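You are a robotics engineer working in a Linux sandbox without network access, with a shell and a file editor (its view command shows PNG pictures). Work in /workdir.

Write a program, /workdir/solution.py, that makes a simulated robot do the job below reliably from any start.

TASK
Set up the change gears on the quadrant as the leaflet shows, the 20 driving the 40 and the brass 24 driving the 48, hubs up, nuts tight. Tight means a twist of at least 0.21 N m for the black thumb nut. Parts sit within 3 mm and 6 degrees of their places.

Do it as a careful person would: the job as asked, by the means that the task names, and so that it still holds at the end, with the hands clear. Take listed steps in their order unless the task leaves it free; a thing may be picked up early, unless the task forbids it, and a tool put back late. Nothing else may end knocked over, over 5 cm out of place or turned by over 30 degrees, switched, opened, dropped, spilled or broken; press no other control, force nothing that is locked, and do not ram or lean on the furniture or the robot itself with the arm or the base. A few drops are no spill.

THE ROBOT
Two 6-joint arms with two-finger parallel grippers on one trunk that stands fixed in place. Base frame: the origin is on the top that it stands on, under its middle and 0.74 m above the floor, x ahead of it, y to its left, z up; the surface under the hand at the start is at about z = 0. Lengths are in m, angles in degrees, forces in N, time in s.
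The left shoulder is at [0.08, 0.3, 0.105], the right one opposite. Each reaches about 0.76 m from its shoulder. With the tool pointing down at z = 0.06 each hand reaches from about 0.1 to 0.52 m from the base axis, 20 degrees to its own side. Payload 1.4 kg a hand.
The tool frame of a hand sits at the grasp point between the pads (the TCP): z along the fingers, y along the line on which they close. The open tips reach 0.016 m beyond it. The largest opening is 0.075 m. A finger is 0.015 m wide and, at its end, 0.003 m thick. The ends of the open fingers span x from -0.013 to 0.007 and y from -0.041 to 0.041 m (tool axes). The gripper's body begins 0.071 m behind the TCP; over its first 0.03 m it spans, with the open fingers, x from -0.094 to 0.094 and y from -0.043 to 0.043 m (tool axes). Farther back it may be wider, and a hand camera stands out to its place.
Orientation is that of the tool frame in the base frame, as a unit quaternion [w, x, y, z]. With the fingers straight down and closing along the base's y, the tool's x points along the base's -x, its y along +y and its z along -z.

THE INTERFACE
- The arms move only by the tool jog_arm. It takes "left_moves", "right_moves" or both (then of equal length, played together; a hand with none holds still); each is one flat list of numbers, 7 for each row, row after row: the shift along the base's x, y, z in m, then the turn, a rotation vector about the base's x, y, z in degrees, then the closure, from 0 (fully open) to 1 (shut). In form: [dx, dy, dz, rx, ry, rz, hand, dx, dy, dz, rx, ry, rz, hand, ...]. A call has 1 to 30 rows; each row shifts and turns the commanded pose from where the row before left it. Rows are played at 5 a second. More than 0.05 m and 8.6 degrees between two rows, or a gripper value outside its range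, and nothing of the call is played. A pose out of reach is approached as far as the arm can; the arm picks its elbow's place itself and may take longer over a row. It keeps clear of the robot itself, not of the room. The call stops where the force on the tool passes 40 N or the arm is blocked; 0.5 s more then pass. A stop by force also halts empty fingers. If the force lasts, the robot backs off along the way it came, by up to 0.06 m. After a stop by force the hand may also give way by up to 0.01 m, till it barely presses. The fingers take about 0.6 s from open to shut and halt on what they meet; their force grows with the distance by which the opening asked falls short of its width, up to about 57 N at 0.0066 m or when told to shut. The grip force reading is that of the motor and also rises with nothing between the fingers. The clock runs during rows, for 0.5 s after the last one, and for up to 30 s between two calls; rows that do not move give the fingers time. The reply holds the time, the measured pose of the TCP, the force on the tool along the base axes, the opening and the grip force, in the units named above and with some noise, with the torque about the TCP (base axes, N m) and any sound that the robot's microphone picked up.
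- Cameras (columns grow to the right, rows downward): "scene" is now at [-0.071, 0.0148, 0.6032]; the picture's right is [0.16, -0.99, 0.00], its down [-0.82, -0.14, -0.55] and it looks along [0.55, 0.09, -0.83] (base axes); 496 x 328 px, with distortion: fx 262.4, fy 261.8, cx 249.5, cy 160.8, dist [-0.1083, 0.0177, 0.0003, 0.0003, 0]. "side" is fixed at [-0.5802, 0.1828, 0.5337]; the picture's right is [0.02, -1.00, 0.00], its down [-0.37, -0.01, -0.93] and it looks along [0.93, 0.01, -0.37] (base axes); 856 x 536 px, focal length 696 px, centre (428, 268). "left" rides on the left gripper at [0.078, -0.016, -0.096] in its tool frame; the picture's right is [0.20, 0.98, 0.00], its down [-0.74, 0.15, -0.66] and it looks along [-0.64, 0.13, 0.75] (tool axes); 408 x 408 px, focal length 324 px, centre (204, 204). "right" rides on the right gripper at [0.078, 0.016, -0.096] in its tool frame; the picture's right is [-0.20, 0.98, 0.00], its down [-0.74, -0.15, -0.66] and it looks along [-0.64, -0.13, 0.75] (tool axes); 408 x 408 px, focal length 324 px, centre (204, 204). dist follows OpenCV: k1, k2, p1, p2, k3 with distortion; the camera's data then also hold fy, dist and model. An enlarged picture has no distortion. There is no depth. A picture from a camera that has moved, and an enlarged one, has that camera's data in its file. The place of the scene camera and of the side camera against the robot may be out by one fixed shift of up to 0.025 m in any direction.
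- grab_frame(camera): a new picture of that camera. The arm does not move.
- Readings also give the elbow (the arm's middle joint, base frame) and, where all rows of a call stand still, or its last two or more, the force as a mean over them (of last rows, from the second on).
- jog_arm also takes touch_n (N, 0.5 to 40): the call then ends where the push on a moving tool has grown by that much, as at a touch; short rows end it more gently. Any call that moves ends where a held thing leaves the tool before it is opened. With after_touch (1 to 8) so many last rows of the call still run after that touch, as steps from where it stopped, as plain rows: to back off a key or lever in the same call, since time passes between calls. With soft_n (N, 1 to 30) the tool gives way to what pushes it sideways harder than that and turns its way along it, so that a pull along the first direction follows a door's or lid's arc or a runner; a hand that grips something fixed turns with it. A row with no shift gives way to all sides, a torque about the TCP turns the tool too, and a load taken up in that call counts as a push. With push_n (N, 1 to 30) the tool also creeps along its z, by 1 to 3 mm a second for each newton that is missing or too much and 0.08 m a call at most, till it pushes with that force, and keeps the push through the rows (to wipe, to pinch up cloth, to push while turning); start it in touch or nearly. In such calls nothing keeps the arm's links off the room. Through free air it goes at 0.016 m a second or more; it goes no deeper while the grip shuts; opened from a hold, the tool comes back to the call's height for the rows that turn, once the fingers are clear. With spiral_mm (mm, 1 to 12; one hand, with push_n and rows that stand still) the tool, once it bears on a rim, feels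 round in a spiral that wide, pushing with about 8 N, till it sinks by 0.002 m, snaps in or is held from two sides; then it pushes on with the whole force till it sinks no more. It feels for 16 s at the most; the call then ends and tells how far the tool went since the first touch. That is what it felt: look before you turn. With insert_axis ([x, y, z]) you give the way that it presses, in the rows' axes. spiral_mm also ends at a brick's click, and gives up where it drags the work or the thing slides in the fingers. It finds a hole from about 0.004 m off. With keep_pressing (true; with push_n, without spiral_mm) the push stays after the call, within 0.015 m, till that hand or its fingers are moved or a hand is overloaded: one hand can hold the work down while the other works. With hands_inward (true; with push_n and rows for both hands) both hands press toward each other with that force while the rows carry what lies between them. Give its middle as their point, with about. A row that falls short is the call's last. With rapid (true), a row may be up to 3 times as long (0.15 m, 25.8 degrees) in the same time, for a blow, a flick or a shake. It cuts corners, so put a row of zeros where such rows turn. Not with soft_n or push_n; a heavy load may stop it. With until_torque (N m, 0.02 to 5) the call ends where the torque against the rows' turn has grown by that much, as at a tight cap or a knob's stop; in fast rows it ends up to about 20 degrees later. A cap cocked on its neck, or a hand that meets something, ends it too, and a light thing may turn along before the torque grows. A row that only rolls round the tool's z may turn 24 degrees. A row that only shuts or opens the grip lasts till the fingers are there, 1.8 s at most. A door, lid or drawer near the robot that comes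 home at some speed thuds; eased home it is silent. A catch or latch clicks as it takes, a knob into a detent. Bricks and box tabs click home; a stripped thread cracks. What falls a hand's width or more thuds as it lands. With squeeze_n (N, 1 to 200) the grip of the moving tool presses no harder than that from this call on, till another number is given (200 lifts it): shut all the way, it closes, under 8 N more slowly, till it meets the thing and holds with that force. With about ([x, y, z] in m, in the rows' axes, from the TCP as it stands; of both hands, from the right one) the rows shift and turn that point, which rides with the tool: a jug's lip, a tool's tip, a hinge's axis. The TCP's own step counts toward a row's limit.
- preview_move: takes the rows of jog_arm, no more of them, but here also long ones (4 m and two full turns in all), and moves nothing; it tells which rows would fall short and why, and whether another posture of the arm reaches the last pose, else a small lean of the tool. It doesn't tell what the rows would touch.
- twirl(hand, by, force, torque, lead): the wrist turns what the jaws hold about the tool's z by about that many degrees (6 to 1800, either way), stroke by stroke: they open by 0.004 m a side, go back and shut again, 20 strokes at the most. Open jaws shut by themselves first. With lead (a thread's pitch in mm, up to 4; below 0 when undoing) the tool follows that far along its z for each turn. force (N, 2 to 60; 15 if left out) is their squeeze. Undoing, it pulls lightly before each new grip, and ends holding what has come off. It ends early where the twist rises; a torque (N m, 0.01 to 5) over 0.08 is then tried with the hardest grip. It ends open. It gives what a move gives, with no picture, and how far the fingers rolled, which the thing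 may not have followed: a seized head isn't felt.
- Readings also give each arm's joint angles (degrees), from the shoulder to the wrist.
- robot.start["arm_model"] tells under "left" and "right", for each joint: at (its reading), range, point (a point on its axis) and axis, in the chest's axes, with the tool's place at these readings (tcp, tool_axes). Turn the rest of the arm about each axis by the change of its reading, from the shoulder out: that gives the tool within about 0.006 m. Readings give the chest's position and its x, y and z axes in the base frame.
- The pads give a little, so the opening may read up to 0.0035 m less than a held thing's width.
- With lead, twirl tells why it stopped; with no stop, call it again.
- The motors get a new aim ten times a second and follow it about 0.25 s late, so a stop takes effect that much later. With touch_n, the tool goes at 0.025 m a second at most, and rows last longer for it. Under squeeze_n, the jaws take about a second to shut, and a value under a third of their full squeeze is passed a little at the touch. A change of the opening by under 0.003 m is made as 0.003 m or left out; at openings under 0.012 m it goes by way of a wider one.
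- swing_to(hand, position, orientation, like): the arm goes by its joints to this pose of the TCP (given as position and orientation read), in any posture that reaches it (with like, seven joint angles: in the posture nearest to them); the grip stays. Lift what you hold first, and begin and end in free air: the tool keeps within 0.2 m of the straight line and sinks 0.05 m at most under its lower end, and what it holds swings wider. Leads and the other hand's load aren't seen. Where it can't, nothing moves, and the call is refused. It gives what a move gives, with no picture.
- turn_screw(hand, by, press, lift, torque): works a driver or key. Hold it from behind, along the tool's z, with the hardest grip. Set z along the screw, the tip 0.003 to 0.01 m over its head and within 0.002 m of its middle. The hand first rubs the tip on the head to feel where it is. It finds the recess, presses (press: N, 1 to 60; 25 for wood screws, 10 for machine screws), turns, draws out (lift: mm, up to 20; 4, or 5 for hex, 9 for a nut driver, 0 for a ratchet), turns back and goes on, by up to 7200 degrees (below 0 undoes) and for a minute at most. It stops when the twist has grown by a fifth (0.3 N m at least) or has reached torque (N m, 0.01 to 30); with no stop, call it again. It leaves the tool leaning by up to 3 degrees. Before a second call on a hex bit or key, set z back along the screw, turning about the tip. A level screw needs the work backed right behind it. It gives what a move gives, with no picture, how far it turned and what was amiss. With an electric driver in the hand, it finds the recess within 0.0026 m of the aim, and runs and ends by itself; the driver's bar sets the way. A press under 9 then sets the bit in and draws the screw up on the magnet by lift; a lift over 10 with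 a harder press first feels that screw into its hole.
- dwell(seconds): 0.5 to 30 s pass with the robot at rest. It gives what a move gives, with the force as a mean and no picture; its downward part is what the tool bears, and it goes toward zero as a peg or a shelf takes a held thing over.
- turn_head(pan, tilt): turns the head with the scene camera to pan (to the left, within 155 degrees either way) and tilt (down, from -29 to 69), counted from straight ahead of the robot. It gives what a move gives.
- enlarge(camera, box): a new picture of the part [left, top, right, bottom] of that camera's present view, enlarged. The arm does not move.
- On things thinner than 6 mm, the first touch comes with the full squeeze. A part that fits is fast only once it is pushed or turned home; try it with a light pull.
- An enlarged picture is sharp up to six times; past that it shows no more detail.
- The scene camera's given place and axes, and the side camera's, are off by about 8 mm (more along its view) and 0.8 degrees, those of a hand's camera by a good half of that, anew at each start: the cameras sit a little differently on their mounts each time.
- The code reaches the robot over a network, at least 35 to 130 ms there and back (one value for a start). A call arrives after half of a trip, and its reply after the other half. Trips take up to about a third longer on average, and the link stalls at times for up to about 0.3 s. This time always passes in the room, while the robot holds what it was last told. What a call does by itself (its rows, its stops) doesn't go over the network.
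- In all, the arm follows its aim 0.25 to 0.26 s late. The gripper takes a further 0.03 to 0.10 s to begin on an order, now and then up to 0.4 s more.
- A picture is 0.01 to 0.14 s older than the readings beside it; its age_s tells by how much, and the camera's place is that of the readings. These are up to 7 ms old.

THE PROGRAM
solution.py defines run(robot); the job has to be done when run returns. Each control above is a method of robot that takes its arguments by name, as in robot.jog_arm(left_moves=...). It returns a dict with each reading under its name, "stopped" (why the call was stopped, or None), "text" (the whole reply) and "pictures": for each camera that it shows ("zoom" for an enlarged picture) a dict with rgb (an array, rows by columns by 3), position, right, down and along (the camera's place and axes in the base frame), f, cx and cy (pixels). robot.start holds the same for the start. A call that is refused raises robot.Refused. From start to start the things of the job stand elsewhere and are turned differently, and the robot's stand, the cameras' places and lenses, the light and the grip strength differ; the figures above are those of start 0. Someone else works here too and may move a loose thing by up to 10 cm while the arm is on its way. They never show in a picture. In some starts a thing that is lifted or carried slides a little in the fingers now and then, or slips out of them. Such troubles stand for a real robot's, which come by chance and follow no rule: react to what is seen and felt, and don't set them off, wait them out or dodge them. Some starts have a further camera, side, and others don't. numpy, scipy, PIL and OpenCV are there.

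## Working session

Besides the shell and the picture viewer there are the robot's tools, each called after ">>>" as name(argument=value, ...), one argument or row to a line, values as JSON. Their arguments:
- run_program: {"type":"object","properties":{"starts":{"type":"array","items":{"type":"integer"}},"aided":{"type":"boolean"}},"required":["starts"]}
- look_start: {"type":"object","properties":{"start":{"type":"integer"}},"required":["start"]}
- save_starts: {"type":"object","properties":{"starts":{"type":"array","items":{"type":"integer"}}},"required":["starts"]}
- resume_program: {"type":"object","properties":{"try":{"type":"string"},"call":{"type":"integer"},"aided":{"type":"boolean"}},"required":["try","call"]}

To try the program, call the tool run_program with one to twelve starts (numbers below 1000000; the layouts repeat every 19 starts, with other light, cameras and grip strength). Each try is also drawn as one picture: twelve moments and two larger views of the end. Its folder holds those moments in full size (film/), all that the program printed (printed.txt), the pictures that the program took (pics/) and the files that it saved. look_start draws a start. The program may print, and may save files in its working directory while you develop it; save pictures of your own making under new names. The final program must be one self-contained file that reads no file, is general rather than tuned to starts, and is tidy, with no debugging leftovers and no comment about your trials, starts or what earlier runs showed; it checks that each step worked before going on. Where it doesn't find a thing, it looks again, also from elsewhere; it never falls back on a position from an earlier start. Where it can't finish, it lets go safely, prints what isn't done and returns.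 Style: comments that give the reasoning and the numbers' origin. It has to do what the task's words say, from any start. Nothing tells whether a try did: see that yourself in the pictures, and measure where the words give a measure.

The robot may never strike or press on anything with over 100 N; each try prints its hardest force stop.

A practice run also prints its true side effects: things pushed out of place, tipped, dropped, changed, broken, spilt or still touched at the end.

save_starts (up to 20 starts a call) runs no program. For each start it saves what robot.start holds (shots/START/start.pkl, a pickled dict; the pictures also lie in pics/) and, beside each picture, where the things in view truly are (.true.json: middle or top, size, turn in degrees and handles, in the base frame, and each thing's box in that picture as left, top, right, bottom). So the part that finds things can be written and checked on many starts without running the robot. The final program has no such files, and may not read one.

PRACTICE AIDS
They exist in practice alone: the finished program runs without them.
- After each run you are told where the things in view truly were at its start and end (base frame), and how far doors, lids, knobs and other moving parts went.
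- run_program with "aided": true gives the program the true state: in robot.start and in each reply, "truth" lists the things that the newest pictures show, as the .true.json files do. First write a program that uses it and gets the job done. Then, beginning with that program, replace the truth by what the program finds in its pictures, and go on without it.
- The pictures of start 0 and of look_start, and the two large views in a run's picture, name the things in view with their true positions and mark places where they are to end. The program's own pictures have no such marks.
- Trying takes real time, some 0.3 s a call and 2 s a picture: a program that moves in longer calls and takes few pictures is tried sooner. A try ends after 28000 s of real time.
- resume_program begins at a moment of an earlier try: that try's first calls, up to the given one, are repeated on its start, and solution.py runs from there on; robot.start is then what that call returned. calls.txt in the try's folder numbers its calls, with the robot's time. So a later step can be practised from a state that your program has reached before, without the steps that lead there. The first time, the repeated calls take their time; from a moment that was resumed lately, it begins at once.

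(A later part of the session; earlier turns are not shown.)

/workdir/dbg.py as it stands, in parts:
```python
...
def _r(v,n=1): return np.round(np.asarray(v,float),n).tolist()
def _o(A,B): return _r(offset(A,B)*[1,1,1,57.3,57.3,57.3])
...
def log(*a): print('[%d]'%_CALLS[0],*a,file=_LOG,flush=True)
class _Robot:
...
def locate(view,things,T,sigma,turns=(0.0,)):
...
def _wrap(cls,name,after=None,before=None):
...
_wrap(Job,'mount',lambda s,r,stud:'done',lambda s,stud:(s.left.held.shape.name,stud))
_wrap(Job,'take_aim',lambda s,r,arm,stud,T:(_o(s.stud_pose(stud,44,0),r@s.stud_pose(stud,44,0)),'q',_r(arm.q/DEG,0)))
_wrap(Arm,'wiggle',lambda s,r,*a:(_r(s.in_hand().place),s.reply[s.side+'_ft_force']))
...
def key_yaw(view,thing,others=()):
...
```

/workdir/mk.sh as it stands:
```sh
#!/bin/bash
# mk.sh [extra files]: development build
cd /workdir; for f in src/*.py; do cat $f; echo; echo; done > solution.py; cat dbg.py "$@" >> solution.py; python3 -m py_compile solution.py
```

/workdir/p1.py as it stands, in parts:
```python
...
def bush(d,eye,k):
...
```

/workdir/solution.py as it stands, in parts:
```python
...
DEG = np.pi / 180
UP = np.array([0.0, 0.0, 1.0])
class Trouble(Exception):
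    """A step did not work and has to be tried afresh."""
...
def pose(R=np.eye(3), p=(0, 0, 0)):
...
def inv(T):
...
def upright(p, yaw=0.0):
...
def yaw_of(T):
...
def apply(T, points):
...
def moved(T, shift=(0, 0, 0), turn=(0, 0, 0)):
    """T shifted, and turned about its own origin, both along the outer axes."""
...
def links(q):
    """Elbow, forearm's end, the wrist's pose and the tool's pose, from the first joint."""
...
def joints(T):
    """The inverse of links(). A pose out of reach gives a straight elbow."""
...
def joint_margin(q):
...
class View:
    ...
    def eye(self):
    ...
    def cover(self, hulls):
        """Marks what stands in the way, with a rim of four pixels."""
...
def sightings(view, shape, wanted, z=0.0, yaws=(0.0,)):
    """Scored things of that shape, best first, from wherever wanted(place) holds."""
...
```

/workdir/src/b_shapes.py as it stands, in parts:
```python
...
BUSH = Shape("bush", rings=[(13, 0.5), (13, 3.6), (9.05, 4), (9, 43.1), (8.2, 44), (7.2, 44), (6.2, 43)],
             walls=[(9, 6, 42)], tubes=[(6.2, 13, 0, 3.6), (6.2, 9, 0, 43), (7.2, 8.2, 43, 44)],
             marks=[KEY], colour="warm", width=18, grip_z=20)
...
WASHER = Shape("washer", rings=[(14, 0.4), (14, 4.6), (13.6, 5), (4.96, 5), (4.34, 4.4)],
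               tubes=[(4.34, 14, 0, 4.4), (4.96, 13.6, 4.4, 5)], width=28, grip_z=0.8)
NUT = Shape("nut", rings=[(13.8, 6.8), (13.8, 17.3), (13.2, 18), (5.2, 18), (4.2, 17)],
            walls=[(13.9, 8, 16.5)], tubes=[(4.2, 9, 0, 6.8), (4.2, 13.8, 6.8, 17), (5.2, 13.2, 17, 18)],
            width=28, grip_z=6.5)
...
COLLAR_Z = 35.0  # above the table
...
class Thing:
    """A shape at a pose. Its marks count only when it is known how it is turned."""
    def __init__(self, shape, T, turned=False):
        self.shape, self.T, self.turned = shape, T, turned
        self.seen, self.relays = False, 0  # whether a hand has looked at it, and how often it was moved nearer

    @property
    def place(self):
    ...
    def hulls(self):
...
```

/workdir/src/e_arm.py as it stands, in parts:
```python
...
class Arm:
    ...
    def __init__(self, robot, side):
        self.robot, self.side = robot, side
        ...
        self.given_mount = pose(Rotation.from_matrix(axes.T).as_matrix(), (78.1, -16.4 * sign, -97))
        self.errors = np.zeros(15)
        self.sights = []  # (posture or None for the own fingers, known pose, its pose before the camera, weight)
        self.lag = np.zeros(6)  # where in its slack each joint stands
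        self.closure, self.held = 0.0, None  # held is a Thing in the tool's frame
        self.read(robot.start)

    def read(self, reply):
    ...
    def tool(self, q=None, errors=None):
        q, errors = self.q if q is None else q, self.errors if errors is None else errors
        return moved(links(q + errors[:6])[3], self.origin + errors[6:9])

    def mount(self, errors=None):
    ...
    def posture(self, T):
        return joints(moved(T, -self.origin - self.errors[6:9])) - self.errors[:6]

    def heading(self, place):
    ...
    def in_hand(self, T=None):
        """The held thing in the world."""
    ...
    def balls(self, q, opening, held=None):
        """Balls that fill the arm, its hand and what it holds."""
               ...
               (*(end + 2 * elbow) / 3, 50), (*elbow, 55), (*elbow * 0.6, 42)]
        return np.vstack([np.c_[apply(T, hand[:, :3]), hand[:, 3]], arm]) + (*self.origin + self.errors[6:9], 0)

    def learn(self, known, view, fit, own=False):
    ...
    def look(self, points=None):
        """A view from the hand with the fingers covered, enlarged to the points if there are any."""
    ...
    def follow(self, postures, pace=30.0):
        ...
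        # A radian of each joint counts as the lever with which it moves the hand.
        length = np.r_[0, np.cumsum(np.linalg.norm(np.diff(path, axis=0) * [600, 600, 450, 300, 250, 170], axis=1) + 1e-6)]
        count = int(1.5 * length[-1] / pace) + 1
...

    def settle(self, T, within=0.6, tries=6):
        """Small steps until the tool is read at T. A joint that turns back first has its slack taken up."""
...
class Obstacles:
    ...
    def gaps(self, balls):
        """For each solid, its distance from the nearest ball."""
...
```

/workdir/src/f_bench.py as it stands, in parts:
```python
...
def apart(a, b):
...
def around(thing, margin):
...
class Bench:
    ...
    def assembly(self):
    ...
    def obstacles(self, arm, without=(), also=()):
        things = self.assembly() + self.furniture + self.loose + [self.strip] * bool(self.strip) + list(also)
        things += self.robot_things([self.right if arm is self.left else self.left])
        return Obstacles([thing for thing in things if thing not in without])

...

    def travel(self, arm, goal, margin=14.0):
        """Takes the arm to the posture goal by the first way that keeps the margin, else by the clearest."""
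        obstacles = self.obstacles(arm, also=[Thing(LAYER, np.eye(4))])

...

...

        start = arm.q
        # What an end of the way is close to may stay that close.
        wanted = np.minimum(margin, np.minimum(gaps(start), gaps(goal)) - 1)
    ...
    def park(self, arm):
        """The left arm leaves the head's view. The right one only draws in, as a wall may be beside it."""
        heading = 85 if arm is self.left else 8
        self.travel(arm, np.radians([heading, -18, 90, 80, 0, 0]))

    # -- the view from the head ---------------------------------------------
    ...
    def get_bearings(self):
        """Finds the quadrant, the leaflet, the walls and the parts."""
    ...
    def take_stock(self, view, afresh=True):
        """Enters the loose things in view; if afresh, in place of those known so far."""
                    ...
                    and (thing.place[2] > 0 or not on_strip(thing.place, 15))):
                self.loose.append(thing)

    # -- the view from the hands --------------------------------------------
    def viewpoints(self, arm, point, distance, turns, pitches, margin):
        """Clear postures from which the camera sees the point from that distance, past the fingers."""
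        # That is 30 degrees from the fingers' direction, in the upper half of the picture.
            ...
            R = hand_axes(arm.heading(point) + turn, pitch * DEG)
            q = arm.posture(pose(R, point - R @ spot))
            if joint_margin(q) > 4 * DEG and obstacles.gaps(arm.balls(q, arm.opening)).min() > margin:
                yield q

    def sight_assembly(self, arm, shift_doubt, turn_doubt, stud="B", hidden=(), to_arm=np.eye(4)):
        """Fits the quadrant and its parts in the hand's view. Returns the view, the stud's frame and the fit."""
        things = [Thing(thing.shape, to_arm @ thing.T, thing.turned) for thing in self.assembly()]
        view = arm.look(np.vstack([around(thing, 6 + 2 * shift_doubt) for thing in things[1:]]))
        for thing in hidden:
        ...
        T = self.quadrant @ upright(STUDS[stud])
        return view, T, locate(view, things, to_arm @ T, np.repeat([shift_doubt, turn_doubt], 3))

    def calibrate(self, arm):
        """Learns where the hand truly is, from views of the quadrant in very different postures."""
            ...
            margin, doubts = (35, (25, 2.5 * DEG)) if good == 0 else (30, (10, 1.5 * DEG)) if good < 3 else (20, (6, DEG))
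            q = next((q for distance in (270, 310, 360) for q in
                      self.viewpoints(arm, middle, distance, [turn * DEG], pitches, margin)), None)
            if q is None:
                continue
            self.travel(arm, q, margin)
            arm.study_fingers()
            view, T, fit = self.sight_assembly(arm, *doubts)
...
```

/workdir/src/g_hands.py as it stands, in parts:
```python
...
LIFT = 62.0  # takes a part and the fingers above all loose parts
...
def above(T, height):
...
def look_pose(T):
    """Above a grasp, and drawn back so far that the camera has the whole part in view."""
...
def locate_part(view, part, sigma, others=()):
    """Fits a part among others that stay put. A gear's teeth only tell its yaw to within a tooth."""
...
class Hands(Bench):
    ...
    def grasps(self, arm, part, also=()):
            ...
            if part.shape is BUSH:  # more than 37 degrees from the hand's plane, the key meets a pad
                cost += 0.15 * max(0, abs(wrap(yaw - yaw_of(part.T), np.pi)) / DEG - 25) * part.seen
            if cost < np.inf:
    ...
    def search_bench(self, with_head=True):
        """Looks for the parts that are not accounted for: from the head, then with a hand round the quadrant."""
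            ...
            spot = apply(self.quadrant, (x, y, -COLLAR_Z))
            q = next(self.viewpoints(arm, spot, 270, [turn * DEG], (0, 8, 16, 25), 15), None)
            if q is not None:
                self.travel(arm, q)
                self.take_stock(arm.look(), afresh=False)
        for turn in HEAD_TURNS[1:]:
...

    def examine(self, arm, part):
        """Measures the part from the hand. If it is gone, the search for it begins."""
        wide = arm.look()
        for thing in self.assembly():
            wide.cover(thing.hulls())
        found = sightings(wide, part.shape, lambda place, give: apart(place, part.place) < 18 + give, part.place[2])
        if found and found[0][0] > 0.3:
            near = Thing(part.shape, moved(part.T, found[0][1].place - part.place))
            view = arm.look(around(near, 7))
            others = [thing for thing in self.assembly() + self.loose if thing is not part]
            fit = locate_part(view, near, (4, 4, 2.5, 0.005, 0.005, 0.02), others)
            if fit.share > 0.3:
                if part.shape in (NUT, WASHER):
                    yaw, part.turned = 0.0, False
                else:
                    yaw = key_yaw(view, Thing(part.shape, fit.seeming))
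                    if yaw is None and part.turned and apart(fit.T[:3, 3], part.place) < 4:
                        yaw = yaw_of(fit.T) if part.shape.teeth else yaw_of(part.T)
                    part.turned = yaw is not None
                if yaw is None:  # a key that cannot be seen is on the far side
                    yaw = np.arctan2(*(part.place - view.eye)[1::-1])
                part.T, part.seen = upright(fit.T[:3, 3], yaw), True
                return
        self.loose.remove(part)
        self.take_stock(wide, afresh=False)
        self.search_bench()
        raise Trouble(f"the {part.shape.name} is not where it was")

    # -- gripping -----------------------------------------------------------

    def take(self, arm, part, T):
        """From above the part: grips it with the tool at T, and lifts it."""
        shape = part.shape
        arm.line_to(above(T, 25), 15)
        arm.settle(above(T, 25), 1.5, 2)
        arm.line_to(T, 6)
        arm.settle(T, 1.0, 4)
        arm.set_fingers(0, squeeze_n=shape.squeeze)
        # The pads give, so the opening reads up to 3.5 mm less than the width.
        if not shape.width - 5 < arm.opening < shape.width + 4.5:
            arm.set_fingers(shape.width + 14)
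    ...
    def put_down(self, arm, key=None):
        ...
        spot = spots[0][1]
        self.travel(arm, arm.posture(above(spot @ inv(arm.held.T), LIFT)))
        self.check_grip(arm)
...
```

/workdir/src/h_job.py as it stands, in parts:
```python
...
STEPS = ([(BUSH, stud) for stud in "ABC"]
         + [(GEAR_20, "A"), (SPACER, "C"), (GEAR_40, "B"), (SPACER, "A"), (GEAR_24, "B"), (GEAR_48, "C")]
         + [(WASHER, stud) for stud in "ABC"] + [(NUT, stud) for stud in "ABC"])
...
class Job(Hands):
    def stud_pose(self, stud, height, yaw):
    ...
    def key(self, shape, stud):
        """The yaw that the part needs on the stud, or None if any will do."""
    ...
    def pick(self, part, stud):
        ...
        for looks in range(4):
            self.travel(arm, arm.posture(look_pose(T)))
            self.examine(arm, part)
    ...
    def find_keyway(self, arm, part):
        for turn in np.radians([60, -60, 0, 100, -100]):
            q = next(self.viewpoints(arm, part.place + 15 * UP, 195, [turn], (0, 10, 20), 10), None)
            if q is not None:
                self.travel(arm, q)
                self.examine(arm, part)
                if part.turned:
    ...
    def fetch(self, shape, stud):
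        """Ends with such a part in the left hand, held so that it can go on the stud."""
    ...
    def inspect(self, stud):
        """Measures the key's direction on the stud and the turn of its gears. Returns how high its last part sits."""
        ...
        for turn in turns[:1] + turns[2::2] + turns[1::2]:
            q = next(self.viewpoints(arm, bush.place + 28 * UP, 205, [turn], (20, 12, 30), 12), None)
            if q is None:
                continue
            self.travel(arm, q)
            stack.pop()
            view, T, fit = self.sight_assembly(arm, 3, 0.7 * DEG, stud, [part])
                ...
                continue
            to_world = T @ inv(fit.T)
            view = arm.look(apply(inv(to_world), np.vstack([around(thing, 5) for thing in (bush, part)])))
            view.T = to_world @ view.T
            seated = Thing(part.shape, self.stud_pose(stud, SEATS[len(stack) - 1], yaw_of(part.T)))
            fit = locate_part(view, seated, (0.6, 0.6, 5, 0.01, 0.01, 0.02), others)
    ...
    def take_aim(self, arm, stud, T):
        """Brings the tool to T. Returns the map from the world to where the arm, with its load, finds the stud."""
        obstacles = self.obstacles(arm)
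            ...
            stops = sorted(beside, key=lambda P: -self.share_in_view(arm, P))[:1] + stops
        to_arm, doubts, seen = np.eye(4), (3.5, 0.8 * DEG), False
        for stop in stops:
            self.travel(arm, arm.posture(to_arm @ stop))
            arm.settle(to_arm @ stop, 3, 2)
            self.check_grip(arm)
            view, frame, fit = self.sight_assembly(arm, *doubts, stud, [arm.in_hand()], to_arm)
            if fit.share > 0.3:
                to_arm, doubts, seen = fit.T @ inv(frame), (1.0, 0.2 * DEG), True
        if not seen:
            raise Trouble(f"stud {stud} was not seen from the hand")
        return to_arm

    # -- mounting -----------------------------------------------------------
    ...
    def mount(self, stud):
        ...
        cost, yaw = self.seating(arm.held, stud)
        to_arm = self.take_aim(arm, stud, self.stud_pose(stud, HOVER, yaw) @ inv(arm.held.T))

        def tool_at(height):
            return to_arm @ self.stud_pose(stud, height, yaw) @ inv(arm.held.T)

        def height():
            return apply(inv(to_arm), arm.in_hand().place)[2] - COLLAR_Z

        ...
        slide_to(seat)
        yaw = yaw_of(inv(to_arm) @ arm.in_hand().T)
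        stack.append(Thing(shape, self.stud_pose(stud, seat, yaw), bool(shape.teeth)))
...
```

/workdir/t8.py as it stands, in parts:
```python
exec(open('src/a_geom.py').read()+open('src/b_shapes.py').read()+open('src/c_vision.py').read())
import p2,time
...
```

View /workdir/my/a1.png

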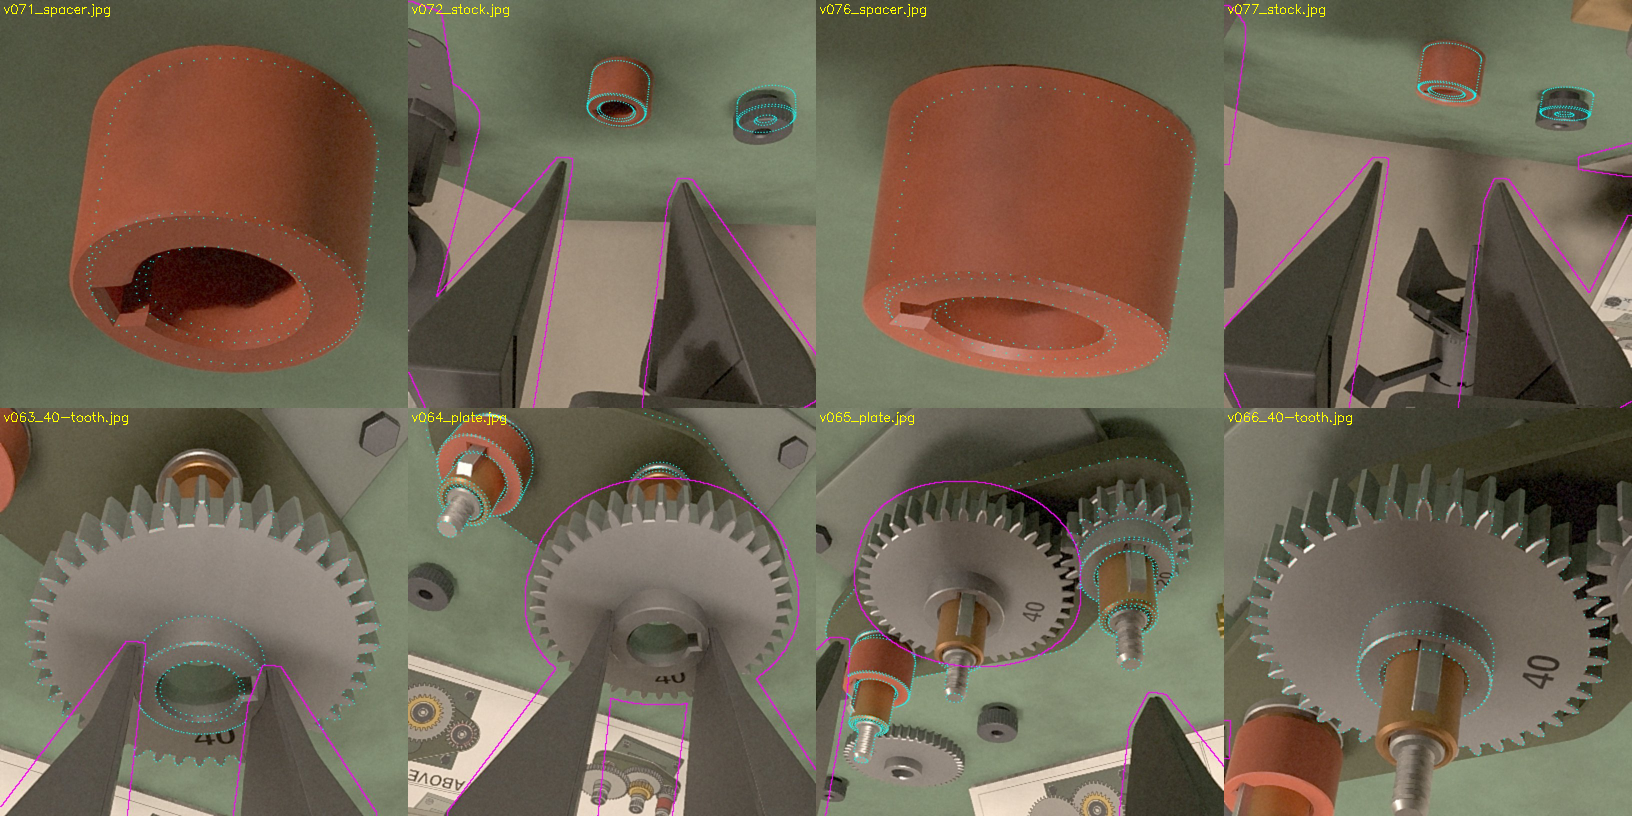

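```bash
cd /workdir; cp -r src my/src_011; python3 - <<'E'
def sub(p,*pairs):
    s=open(p).read()
    for a,b in pairs:
        assert s.count(a)==1,(p,a,s.count(a))
        s=s.replace(a,b)
    open(p,'w').write(s)
sub('src/e_arm.py',
("""        self.errors = np.zeros(15)
""","""        self.errors = np.zeros(15)
        self.trim = np.eye(4)  # takes out what errors leave over, near where the camera last measured it
"""),
("""        return moved(links(q + errors[:6])[3], self.origin + errors[6:9])
""","""        return self.trim @ moved(links(q + errors[:6])[3], self.origin + errors[6:9])
"""),
("""        return joints(moved(T, -self.origin - self.errors[6:9])) - self.errors[:6]
""","""        return joints(moved(inv(self.trim) @ T, -self.origin - self.errors[6:9])) - self.errors[:6]

    def true_up(self, view, found, true):
        \"\"\"Corrects the arm's idea of itself, and the view, so that what was found lies where it truly is.\"\"\"
        self.trim, view.T = true @ inv(found) @ self.trim, true @ inv(found) @ view.T
"""),
("""        return np.vstack([np.c_[apply(T, hand[:, :3]), hand[:, 3]], arm]) + (*self.origin + self.errors[6:9], 0)
""","""        balls = np.vstack([np.c_[apply(T, hand[:, :3]), hand[:, 3]], arm])
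        return np.c_[apply(self.trim, balls[:, :3] + self.origin + self.errors[6:9]), balls[:, 3]]
"""))
sub('src/f_bench.py',
('''    def travel(self, arm, goal, margin=14.0):
        """Takes the arm to the posture goal by the first way that keeps the margin, else by the clearest."""
''','''    def travel(self, arm, T, margin=14.0):
        """Takes the tool to T by the first way that keeps the margin, else by the clearest."""
        if apart(T[:3, 3], arm.tool()[:3, 3]) > 130:
            arm.trim = np.eye(4)
'''),
("""        start = arm.q
""","""        start, goal = arm.q, arm.posture(T)
"""),
("""        self.travel(arm, np.radians([heading, -18, 90, 80, 0, 0]))
""","""        self.travel(arm, arm.tool(np.radians([heading, -18, 90, 80, 0, 0])))
"""),
('"""Clear postures from which','"""Clear tool poses from which'),
("""            q = arm.posture(pose(R, point - R @ spot))
            if joint_margin(q) > 4 * DEG and obstacles.gaps(arm.balls(q, arm.opening)).min() > margin:
                yield q
""","""            q = arm.posture(pose(R, point - R @ spot))
            if joint_margin(q) > 4 * DEG and obstacles.gaps(arm.balls(q, arm.opening)).min() > margin:
                yield arm.tool(q)
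"""),
("""stud="B", hidden=(), to_arm=np.eye(4)):""","""stud="B", hidden=()):"""),
("""        things = [Thing(thing.shape, to_arm @ thing.T, thing.turned) for thing in self.assembly()]
""","""        things = self.assembly()
"""),
("""locate(view, things, to_arm @ T, np.repeat""","""locate(view, things, T, np.repeat"""),
("""            q = next((q for distance in (270, 310, 360) for q in
                      self.viewpoints(arm, middle, distance, [turn * DEG], pitches, margin)), None)
            if q is None:
                continue
            self.travel(arm, q, margin)
""","""            post = next((T for distance in (270, 310, 360) for T in
                         self.viewpoints(arm, middle, distance, [turn * DEG], pitches, margin)), None)
            if post is None:
                continue
            self.travel(arm, post, margin)
"""),
("""                self.loose.append(thing)
""","""                thing.surveyed = afresh
                self.loose.append(thing)
"""))
sub('src/b_shapes.py',
("""        self.seen, self.relays = False, 0  # whether a hand has looked at it, and how often it was moved nearer
""","""        self.surveyed = False  # whether the head measured its place, together with its neighbours'
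        self.relays = 0  # how often it was moved nearer
"""))
s=open('src/g_hands.py').read()
a=s.index('    def examine(self'); b=s.index('    # -- gripping')
s=s[:a]+'''    def examine(self, arm, part):
        """Measures the part from the hand. If it is gone, the search for it begins."""
        wide = arm.look()
        for thing in self.assembly():
            wide.cover(thing.hulls())
        sight = (part.place - wide.eye) / np.linalg.norm(part.place - wide.eye)

        def aside(place):
            """The way from the part to the place, without its share along the line of sight."""
            return np.cross(sight, np.cross(place - part.place, sight))

        found = sightings(wide, part.shape, lambda place, give: np.linalg.norm(aside(place)) < 18 + give, part.place[2])
        if found and found[0][0] > 0.3:
            near = Thing(part.shape, moved(part.T, aside(found[0][1].place)))
            view = arm.look(around(near, 7))
            others = [thing for thing in self.assembly() + self.loose if thing is not part]
            for doubt in (3.5, 9):
                fit = locate_part(view, near, (doubt, doubt, doubt, 0.005, 0.005, 0.02), others)
                if fit.share > 0.33:
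                    self.note_key(view, part, fit)
                    if not part.surveyed:
                        part.T[:2, 3] = fit.T[:2, 3]
                    arm.true_up(view, pose(p=fit.T[:3, 3]), pose(p=part.place))
                    return
        self.loose.remove(part)
        self.take_stock(wide, afresh=False)
        self.search_bench()
        raise Trouble(f"the {part.shape.name} is not where it was")

    @staticmethod
    def note_key(view, part, fit):
        if part.shape in (NUT, WASHER):
            return
        yaw = key_yaw(view, Thing(part.shape, fit.seeming))
        if yaw is not None or part.turned and part.shape.teeth:
            part.T, part.turned = upright(part.place, yaw_of(fit.T) if yaw is None else yaw), True
        elif part.shape is BUSH and not part.turned:  # a key that cannot be made out is on the far side
            part.T = upright(part.place, np.arctan2(*(part.place - view.eye)[1::-1]))

'''+s[b:]
open('src/g_hands.py','w').write(s)
sub('src/g_hands.py',
("/ DEG - 25) * part.seen","/ DEG - 25) * part.turned"),
("""            q = next(self.viewpoints(arm, spot, 270, [turn * DEG], (0, 8, 16, 25), 15), None)
            if q is not None:
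                self.travel(arm, q)
""","""            post = next(self.viewpoints(arm, spot, 270, [turn * DEG], (0, 8, 16, 25), 15), None)
            if post is not None:
                self.travel(arm, post)
"""),
("self.travel(arm, arm.posture(above(spot @ inv(arm.held.T), LIFT)))","self.travel(arm, above(spot @ inv(arm.held.T), LIFT))"))
sub('src/h_job.py',
("self.travel(arm, arm.posture(look_pose(T)))","self.travel(arm, look_pose(T))"),
("""            q = next(self.viewpoints(arm, part.place + 15 * UP, 195, [turn], (0, 10, 20), 10), None)
            if q is not None:
                self.travel(arm, q)
""","""            post = next(self.viewpoints(arm, part.place + 15 * UP, 195, [turn], (0, 10, 20), 10), None)
            if post is not None:
                self.travel(arm, post)
"""),
("""            q = next(self.viewpoints(arm, bush.place + 28 * UP, 205, [turn], (20, 12, 30), 12), None)
            if q is None:
                continue
            self.travel(arm, q)
""","""            post = next(self.viewpoints(arm, bush.place + 28 * UP, 205, [turn], (20, 12, 30), 12), None)
            if post is None:
                continue
            self.travel(arm, post)
"""),
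("""            to_world = T @ inv(fit.T)
            view = arm.look(apply(inv(to_world), np.vstack([around(thing, 5) for thing in (bush, part)])))
            view.T = to_world @ view.T
""","""            arm.true_up(view, fit.T, T)
            view = arm.look(np.vstack([around(thing, 5) for thing in (bush, part)]))
"""),
('"""Brings the tool to T. Returns the map from the world to where the arm, with its load, finds the stud."""','"""Brings the tool to T, and trues the arm up on the stud while it bears its load."""'),
("to_arm, doubts, seen = np.eye(4), (3.5, 0.8 * DEG), False","doubts, seen = (3.5, 0.8 * DEG), False\n        arm.trim = np.eye(4)"),
("""            self.travel(arm, arm.posture(to_arm @ stop))
            arm.settle(to_arm @ stop, 3, 2)
""","""            self.travel(arm, stop)
            arm.settle(stop, 3, 2)
"""),
("[arm.in_hand()], to_arm)","[arm.in_hand()])"),
("""                to_arm, doubts, seen = fit.T @ inv(frame), (1.0, 0.2 * DEG), True
""","""                arm.true_up(view, fit.T, frame)
                doubts, seen = (1.0, 0.2 * DEG), True
"""),
("""from the hand")
        return to_arm
""","""from the hand")
"""),
("        to_arm = self.take_aim(","        self.take_aim("),
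("return to_arm @ self.stud_pose(stud, height, yaw)","return self.stud_pose(stud, height, yaw)"),
("return apply(inv(to_arm), arm.in_hand().place)[2] - COLLAR_Z","return arm.in_hand().place[2] - COLLAR_Z"),
("yaw = yaw_of(inv(to_arm) @ arm.in_hand().T)","yaw = yaw_of(arm.in_hand().T)"))
sub('dbg.py',
("(_o(s.stud_pose(stud,44,0),r@s.stud_pose(stud,44,0)),","(_o(s.stud_pose(stud,44,0),arm.trim@s.stud_pose(stud,44,0)),"))
open('dbg.py','a').write('''
_wrap(Job,'examine',lambda s,r,arm,part:('trim',_r(apply(arm.trim,part.place)-part.place)))
import io as _io, base64 as _b64, zlib as _zl
_SH={s.name:s for s in list(globals().values()) if isinstance(s,Shape)}
class _P(_pickle.Pickler):
    def persistent_id(s,o):
        if isinstance(o,Shape): return o.name
        if isinstance(o,_Robot): return 'robot'
        if isinstance(o,type) and o.__name__ in('Job','Arm','Thing'): return 'cls'+o.__name__
def checkpoint(b):
    f=_io.BytesIO()
    for a in (b.left,b.right): a.reply={k:v for k,v in a.reply.items() if k!='pictures'}
    st=dict(b.robot.start); st['pictures']={k:dict(v,rgb=np.zeros_like(v['rgb'])) for k,v in st['pictures'].items()}
    _P(f).dump((b,st,_CALLS[0])); open('state_%04d.b64'%_CALLS[0],'wb').write(_b64.b64encode(_zl.compress(f.getvalue())))
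def restore(robot,text):
    class U(_pickle.Unpickler):
        def persistent_load(s,i): return robot if i=='robot' else globals()[i[3:]] if i.startswith('cls') else _SH[i]
    b,robot.start,_CALLS[0]=U(_io.BytesIO(_zl.decompress(_b64.b64decode(text)))).load(); return b
STATE=None
''')
E
cat > exp5.py <<'E'
def run(robot):
    robot=_Robot(robot)
    try:
        if STATE: b=restore(robot,STATE)
        else:
            b=Job(robot); b.get_bearings(); b.calibrate(b.left); b.search_bench(False)
        arm=b.left
        for shape,stud in STEPS[sum(map(len,b.stacks.values())):12]:
            log('=====',shape.name,stud); checkpoint(b)
            for k in range(4):
                try:
                    if b.key(shape,stud) is not None and not arm.held and k==0: b.inspect(stud)
                    if not arm.held: b.fetch(shape,stud)
                    b.mount(stud); break
                except Trouble as e: log('TROUBLE',e)
            else: break
            b.inspect(stud)
        checkpoint(b)
        b.park(arm)
    except Exception: log(_tb.format_exc()); print(_tb.format_exc()[-200:])
    _pickle.dump(_VIEWS,open('views.pkl','wb'))
E
cat > rs.sh <<'E'
#!/bin/bash
# rs.sh run call exp.py : development build that resumes from a checkpoint
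cd /workdir; ./mk.sh $3; echo "STATE='$(cat runs/$1/state_$(printf %04d $2).b64)'" >> solution.py
E
chmod +x rs.sh; ./mk.sh exp5.py
```

```text
(no output)
```

>>> run_program(
  starts=[0,2,3],
)

```text
start 0: the program ran to its end; ended at 86 s after 44 calls; force stops 0; side effects: none; picture: runs/012_start0/film.png
truly, at the start (base frame, m): keyed bush middle [0.324, 0.422, 0.022], turned -97.0 degrees; gear washer middle [0.242, -0.023, 0.023], turned -142.0 degrees; keyed bush middle [0.4, 0.309, 0.022], turned 38.0 degrees; gear washer middle [0.204, -0.053, 0.023], turned -142.0 degrees; keyed bush middle [0.333, 0.273, 0.022], turned 61.0 degrees; gear washer middle [0.167, -0.083, 0.023], turned -142.0 degrees; twenty tooth gear middle [0.574, 0.445, 0.01], turned 73.0 degrees; forty tooth gear middle [0.496, 0.365, 0.01], turned 119.0 degrees; twenty-four tooth gear middle [0.517, 0.132, 0.01], turned 42.0 degrees; forty-eight tooth gear middle [0.325, -0.085, 0.01], turned -126.0 degrees; red gear spacer middle [0.179, -0.182, 0.01], turned -141.0 degrees; red gear spacer middle [0.449, 0.045, 0.01], turned -76.0 degrees; black thumb nut middle [0.287, 0.034, 0.009], turned 21.0 degrees; black thumb nut middle [0.395, -0.002, 0.009], turned -144.0 degrees; black thumb nut middle [0.252, -0.162, 0.009], turned 41.0 degrees; peg strip middle [0.204, -0.053, 0.012], turned -142.0 degrees
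truly, at the end (base frame, m): keyed bush middle [0.324, 0.422, 0.022], turned -97.0 degrees; gear washer middle [0.242, -0.023, 0.023], turned -142.0 degrees; keyed bush middle [0.4, 0.309, 0.022], turned 38.0 degrees; gear washer middle [0.204, -0.053, 0.023], turned -142.0 degrees; keyed bush middle [0.333, 0.273, 0.022], turned 61.0 degrees; gear washer middle [0.167, -0.083, 0.023], turned -142.0 degrees; twenty tooth gear middle [0.574, 0.445, 0.01], turned 73.0 degrees; forty tooth gear middle [0.496, 0.365, 0.01], turned 119.0 degrees; twenty-four tooth gear middle [0.517, 0.132, 0.01], turned 42.0 degrees; forty-eight tooth gear middle [0.325, -0.085, 0.01], turned -126.0 degrees; red gear spacer middle [0.179, -0.182, 0.01], turned -141.0 degrees; red gear spacer middle [0.449, 0.045, 0.01], turned -76.0 degrees; black thumb nut middle [0.287, 0.034, 0.009], turned 21.0 degrees; black thumb nut middle [0.395, -0.002, 0.009], turned -144.0 degrees; black thumb nut middle [0.252, -0.162, 0.009], turned 41.0 degrees; peg strip middle [0.204, -0.053, 0.012], turned -142.0 degrees
           ~~~~~~~~~~~~^^
Refused: row 7 steps farther than a row can; nothing moved

start 2: the program ran to its end; ended at 314 s after 181 calls; force stops 0; side effects: none; picture: runs/012_start2/film.png
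truly, at the start (base frame, m): keyed bush middle [0.518, 0.07, 0.022], turned 59.0 degrees; gear washer middle [0.226, 0.031, 0.023], turned -146.0 degrees; keyed bush middle [0.279, 0.346, 0.022], turned -106.0 degrees; gear washer middle [0.186, 0.004, 0.023], turned -146.0 degrees; keyed bush middle [0.638, 0.286, 0.022], turned 131.0 degrees; gear washer middle [0.147, -0.023, 0.023], turned -146.0 degrees; twenty tooth gear middle [0.423, 0.552, 0.01], turned -47.0 degrees; forty tooth gear middle [0.722, 0.495, 0.01], turned 146.0 degrees; twenty-four tooth gear middle [0.545, 0.218, 0.01], turned -79.0 degrees; forty-eight tooth gear middle [0.359, -0.038, 0.01], turned -126.0 degrees; red gear spacer middle [0.317, -0.278, 0.01], turned -42.0 degrees; red gear spacer middle [0.127, -0.123, 0.01], turned 39.0 degrees; black thumb nut middle [0.302, 0.234, 0.009], turned 106.0 degrees; black thumb nut middle [0.222, 0.203, 0.009], turned -29.0 degrees; black thumb nut middle [0.221, -0.109, 0.009], turned -59.0 degrees; thirty-two tooth gear middle [0.721, 0.311, 0.01], turned -132.0 degrees
truly, at the end (base frame, m): keyed bush middle [0.456, 0.228, 0.056], turned 156.0 degrees; gear washer middle [0.226, 0.031, 0.023], turned -146.0 degrees; keyed bush middle [0.403, 0.198, 0.056], turned 179.0 degrees; gear washer middle [0.186, 0.004, 0.023], turned -146.0 degrees; keyed bush middle [0.381, 0.332, 0.022], turned 158.0 degrees; gear washer middle [0.147, -0.023, 0.023], turned -146.0 degrees; twenty tooth gear middle [0.423, 0.552, 0.01], turned -47.0 degrees; forty tooth gear middle [0.722, 0.495, 0.01], turned 146.0 degrees; twenty-four tooth gear middle [0.545, 0.218, 0.01], turned -79.0 degrees; forty-eight tooth gear middle [0.359, -0.038, 0.01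], turned -126.0 degrees; red gear spacer middle [0.317, -0.278, 0.01], turned -42.0 degrees; red gear spacer middle [0.127, -0.123, 0.01], turned 39.0 degrees; black thumb nut middle [0.302, 0.234, 0.009], turned 106.0 degrees; black thumb nut middle [0.222, 0.203, 0.009], turned -29.0 degrees; black thumb nut middle [0.221, -0.109, 0.009], turned -59.0 degrees; peg strip middle [0.186, 0.004, 0.012], turned -146.0 degrees
           ~~~~~~~~~~~~^^
Refused: row 3 steps farther than a row can; nothing moved

start 3: the program ran to its end; ended at 79 s after 42 calls; force stops 0; side effects: none; picture: runs/012_start3/film.png
truly, at the start (base frame, m): keyed bush middle [0.473, 0.496, 0.022], turned 160.0 degrees; gear washer middle [0.317, 0.069, 0.023], turned -138.0 degrees; keyed bush middle [0.459, 0.358, 0.022], turned 55.0 degrees; gear washer middle [0.281, 0.037, 0.023], turned -138.0 degrees; keyed bush middle [0.617, 0.23, 0.022], turned -178.0 degrees; gear washer middle [0.246, 0.005, 0.023], turned -138.0 degrees; twenty tooth gear middle [0.28, 0.388, 0.01], turned 43.0 degrees; forty tooth gear middle [0.667, 0.462, 0.01], turned -76.0 degrees; twenty-four tooth gear middle [0.534, 0.16, 0.01], turned 7.0 degrees; forty-eight tooth gear middle [0.345, -0.055, 0.01], turned -129.0 degrees; red gear spacer middle [0.278, 0.168, 0.01], turned -67.0 degrees; red gear spacer middle [0.253, -0.248, 0.01], turned -137.0 degrees; black thumb nut middle [0.332, 0.271, 0.009], turned -129.0 degrees; black thumb nut middle [0.082, -0.042, 0.009], turned 137.0 degrees; black thumb nut middle [0.151, 0.17, 0.009], turned 10.0 degrees; peg strip middle [0.281, 0.037, 0.012], turned -138.0 degrees
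truly, at the end (base frame, m): keyed bush middle [0.473, 0.496, 0.022], turned 160.0 degrees; gear washer middle [0.317, 0.069, 0.023], turned -138.0 degrees; keyed bush middle [0.459, 0.358, 0.022], turned 55.0 degrees; gear washer middle [0.281, 0.037, 0.023], turned -138.0 degrees; keyed bush middle [0.617, 0.23, 0.022], turned -178.0 degrees; gear washer middle [0.246, 0.005, 0.023], turned -138.0 degrees; twenty tooth gear middle [0.28, 0.388, 0.01], turned 43.0 degrees; forty tooth gear middle [0.667, 0.462, 0.01], turned -76.0 degrees; twenty-four tooth gear middle [0.534, 0.16, 0.01], turned 7.0 degrees; forty-eight tooth gear middle [0.345, -0.055, 0.01], turned -129.0 degrees; red gear spacer middle [0.278, 0.168, 0.01], turned -67.0 degrees; red gear spacer middle [0.253, -0.248, 0.01], turned -137.0 degrees; black thumb nut middle [0.332, 0.271, 0.009], turned -129.0 degrees; black thumb nut middle [0.082, -0.042, 0.009], turned 137.0 degrees; black thumb nut middle [0.151, 0.17, 0.009], turned 10.0 degrees; peg strip middle [0.281, 0.037, 0.012], turned -138.0 degrees
           ~~~~~~~~~~~~^^
Refused: row 5 steps farther than a row can; nothing moved
```

```bash
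cd /workdir; sed -i 's/\[600, 600, 450, 300, 250, 170\]/[750, 750, 520, 330, 280, 260]/' src/e_arm.py; grep -n "plan\|take ->\|put_down\|TROUB" runs/012_start2/log.txt | cut -c1-190; ./mk.sh exp5.py
```

```text
17:[39] plan -> ('bush', [531.3, 68.9, 0.0], 0, False, 'left', 'direct', True, 'q', [-25.0, 46.0, 62.0, 52.0, 15.0, 39.0], 'pitch', 25)
21:[43] plan -> ('bush', [531.3, 68.9, 0.0], 61, True, 'left', 'direct', True, 'q', [-24.0, 49.0, 55.0, 59.0, 18.0, 50.0], 'pitch', 25)
23:[55] take -> ('opening', 17.3, 'held', [11.6, 0.2, 31.5], 'tilt', np.float64(24.5))
38:[93] plan -> ('bush', [291.5, 343.7, 0.0], 0, False, 'left', 'direct', True, 'q', [16.0, -6.0, 130.0, 49.0, -7.0, -44.0], 'pitch', 8)
42:[97] plan -> ('bush', [291.5, 343.7, 0.0], -105, True, 'left', 'direct', True, 'q', [15.0, -7.0, 131.0, 48.0, -6.0, -35.0], 'pitch', 8)
44:[105] take -> ('opening', 17.3, 'held', [3.5, 0.3, 31.7], 'tilt', np.float64(7.7))
59:[139] plan -> ('bush', [652.2, 284.9, 0.0], 0, False, 'left', 'direct', False, 'q', [-2.0, 50.0, 59.0, 36.0, -1.0, 0.0], 'pitch', 35)
63:[143] plan -> ('bush', [652.2, 284.9, 0.0], 4, False, 'left', 'direct', False, 'q', [-2.0, 49.0, 60.0, 35.0, -1.0, 0.0], 'pitch', 35)
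65:[155] take -> ('opening', 18.4, 'held', [13.7, -0.3, 29.5], 'tilt', np.float64(34.3))
68:[176] put_down -> ([393.9, 330.4, 0.0], 20)
69:[176] plan -> ('bush', [393.9, 330.4, 0.0], 20, False, 'left', 'direct', True, 'q', [3.0, 15.0, 107.0, 50.0, 4.0, 38.0], 'pitch', 8)
73:[180] plan -> ('bush', [391.4, 329.0, 0.0], 158, True, 'left', 'direct', True, 'q', [5.0, 15.0, 107.0, 49.0, 0.0, 10.0], 'pitch', 8)
```

>>> run_program(
  starts=[0,2,3],
)

```text
start 0: the program ran to its end; ended at 223 s after 96 calls; force stops 0; side effects: none; picture: runs/013_start0/film.png
truly, at the start (base frame, m): keyed bush middle [0.324, 0.422, 0.022], turned -97.0 degrees; gear washer middle [0.242, -0.023, 0.023], turned -142.0 degrees; keyed bush middle [0.4, 0.309, 0.022], turned 38.0 degrees; gear washer middle [0.204, -0.053, 0.023], turned -142.0 degrees; keyed bush middle [0.333, 0.273, 0.022], turned 61.0 degrees; gear washer middle [0.167, -0.083, 0.023], turned -142.0 degrees; twenty tooth gear middle [0.574, 0.445, 0.01], turned 73.0 degrees; forty tooth gear middle [0.496, 0.365, 0.01], turned 119.0 degrees; twenty-four tooth gear middle [0.517, 0.132, 0.01], turned 42.0 degrees; forty-eight tooth gear middle [0.325, -0.085, 0.01], turned -126.0 degrees; red gear spacer middle [0.179, -0.182, 0.01], turned -141.0 degrees; red gear spacer middle [0.449, 0.045, 0.01], turned -76.0 degrees; black thumb nut middle [0.287, 0.034, 0.009], turned 21.0 degrees; black thumb nut middle [0.395, -0.002, 0.009], turned -144.0 degrees; black thumb nut middle [0.252, -0.162, 0.009], turned 41.0 degrees; peg strip middle [0.204, -0.053, 0.012], turned -142.0 degrees
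truly, at the end (base frame, m): keyed bush middle [0.324, 0.422, 0.022], turned -97.0 degrees; gear washer middle [0.242, -0.023, 0.023], turned -142.0 degrees; keyed bush middle [0.4, 0.309, 0.022], turned 38.0 degrees; gear washer middle [0.204, -0.053, 0.023], turned -142.0 degrees; keyed bush middle [0.333, 0.273, 0.022], turned 61.0 degrees; gear washer middle [0.167, -0.083, 0.023], turned -142.0 degrees; twenty tooth gear middle [0.574, 0.445, 0.01], turned 73.0 degrees; forty tooth gear middle [0.496, 0.365, 0.01], turned 119.0 degrees; twenty-four tooth gear middle [0.517, 0.132, 0.01], turned 42.0 degrees; forty-eight tooth gear middle [0.325, -0.085, 0.01], turned -126.0 degrees; red gear spacer middle [0.179, -0.182, 0.01], turned -141.0 degrees; red gear spacer middle [0.449, 0.045, 0.01], turned -76.0 degrees; black thumb nut middle [0.287, 0.034, 0.009], turned 21.0 degrees; black thumb nut middle [0.395, -0.002, 0.009], turned -144.0 degrees; black thumb nut middle [0.252, -0.162, 0.009], turned 41.0 degrees; peg strip middle [0.204, -0.053, 0.012], turned -142.0 degrees

start 2: the program ran to its end; ended at 669 s after 357 calls; force stops 0; side effects: none; picture: runs/013_start2/film.png
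truly, at the start (base frame, m): keyed bush middle [0.518, 0.07, 0.022], turned 59.0 degrees; gear washer middle [0.226, 0.031, 0.023], turned -146.0 degrees; keyed bush middle [0.279, 0.346, 0.022], turned -106.0 degrees; gear washer middle [0.186, 0.004, 0.023], turned -146.0 degrees; keyed bush middle [0.638, 0.286, 0.022], turned 131.0 degrees; gear washer middle [0.147, -0.023, 0.023], turned -146.0 degrees; twenty tooth gear middle [0.423, 0.552, 0.01], turned -47.0 degrees; forty tooth gear middle [0.722, 0.495, 0.01], turned 146.0 degrees; twenty-four tooth gear middle [0.545, 0.218, 0.01], turned -79.0 degrees; forty-eight tooth gear middle [0.359, -0.038, 0.01], turned -126.0 degrees; red gear spacer middle [0.317, -0.278, 0.01], turned -42.0 degrees; red gear spacer middle [0.127, -0.123, 0.01], turned 39.0 degrees; black thumb nut middle [0.302, 0.234, 0.009], turned 106.0 degrees; black thumb nut middle [0.222, 0.203, 0.009], turned -29.0 degrees; black thumb nut middle [0.221, -0.109, 0.009], turned -59.0 degrees; thirty-two tooth gear middle [0.721, 0.311, 0.01], turned -132.0 degrees
truly, at the end (base frame, m): keyed bush middle [0.456, 0.228, 0.056], turned 154.0 degrees; gear washer middle [0.226, 0.031, 0.023], turned -146.0 degrees; keyed bush middle [0.403, 0.198, 0.056], turned -180.0 degrees; gear washer middle [0.186, 0.004, 0.023], turned -146.0 degrees; keyed bush middle [0.363, 0.137, 0.056], turned 148.0 degrees; gear washer middle [0.147, -0.023, 0.023], turned -146.0 degrees; twenty tooth gear middle [0.456, 0.228, 0.048], turned 155.0 degrees; forty tooth gear middle [0.722, 0.495, 0.01], turned 146.0 degrees; twenty-four tooth gear middle [0.545, 0.218, 0.01], turned -79.0 degrees; forty-eight tooth gear middle [0.359, -0.038, 0.01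], turned -126.0 degrees; red gear spacer middle [0.317, -0.278, 0.01], turned -42.0 degrees; red gear spacer middle [0.363, 0.137, 0.048], turned 149.0 degrees; black thumb nut middle [0.302, 0.234, 0.009], turned 106.0 degrees; black thumb nut middle [0.222, 0.203, 0.009], turned -29.0 degrees; black thumb nut middle [0.221, -0.109, 0.009], turned -59.0 degrees; peg strip middle [0.186, 0.004, 0.012], turned -146.0 degrees

start 3: the program ran to its end; ended at 337 s after 148 calls; force stops 0; side effects: none; picture: runs/013_start3/film.png
truly, at the start (base frame, m): keyed bush middle [0.473, 0.496, 0.022], turned 160.0 degrees; gear washer middle [0.317, 0.069, 0.023], turned -138.0 degrees; keyed bush middle [0.459, 0.358, 0.022], turned 55.0 degrees; gear washer middle [0.281, 0.037, 0.023], turned -138.0 degrees; keyed bush middle [0.617, 0.23, 0.022], turned -178.0 degrees; gear washer middle [0.246, 0.005, 0.023], turned -138.0 degrees; twenty tooth gear middle [0.28, 0.388, 0.01], turned 43.0 degrees; forty tooth gear middle [0.667, 0.462, 0.01], turned -76.0 degrees; twenty-four tooth gear middle [0.534, 0.16, 0.01], turned 7.0 degrees; forty-eight tooth gear middle [0.345, -0.055, 0.01], turned -129.0 degrees; red gear spacer middle [0.278, 0.168, 0.01], turned -67.0 degrees; red gear spacer middle [0.253, -0.248, 0.01], turned -137.0 degrees; black thumb nut middle [0.332, 0.271, 0.009], turned -129.0 degrees; black thumb nut middle [0.082, -0.042, 0.009], turned 137.0 degrees; black thumb nut middle [0.151, 0.17, 0.009], turned 10.0 degrees; peg strip middle [0.281, 0.037, 0.012], turned -138.0 degrees
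truly, at the end (base frame, m): keyed bush middle [0.473, 0.496, 0.022], turned 160.0 degrees; gear washer middle [0.317, 0.069, 0.023], turned -138.0 degrees; keyed bush middle [0.459, 0.358, 0.022], turned 55.0 degrees; gear washer middle [0.281, 0.037, 0.023], turned -138.0 degrees; keyed bush middle [0.617, 0.23, 0.022], turned -178.0 degrees; gear washer middle [0.246, 0.005, 0.023], turned -138.0 degrees; twenty tooth gear middle [0.28, 0.388, 0.01], turned 43.0 degrees; forty tooth gear middle [0.667, 0.462, 0.01], turned -76.0 degrees; twenty-four tooth gear middle [0.534, 0.16, 0.01], turned 7.0 degrees; forty-eight tooth gear middle [0.345, -0.055, 0.01], turned -129.0 degrees; red gear spacer middle [0.278, 0.168, 0.01], turned -67.0 degrees; red gear spacer middle [0.253, -0.248, 0.01], turned -137.0 degrees; black thumb nut middle [0.332, 0.271, 0.009], turned -129.0 degrees; black thumb nut middle [0.082, -0.042, 0.009], turned 137.0 degrees; black thumb nut middle [0.151, 0.17, 0.009], turned 10.0 degrees; peg strip middle [0.281, 0.037, 0.012], turned -138.0 degrees
```

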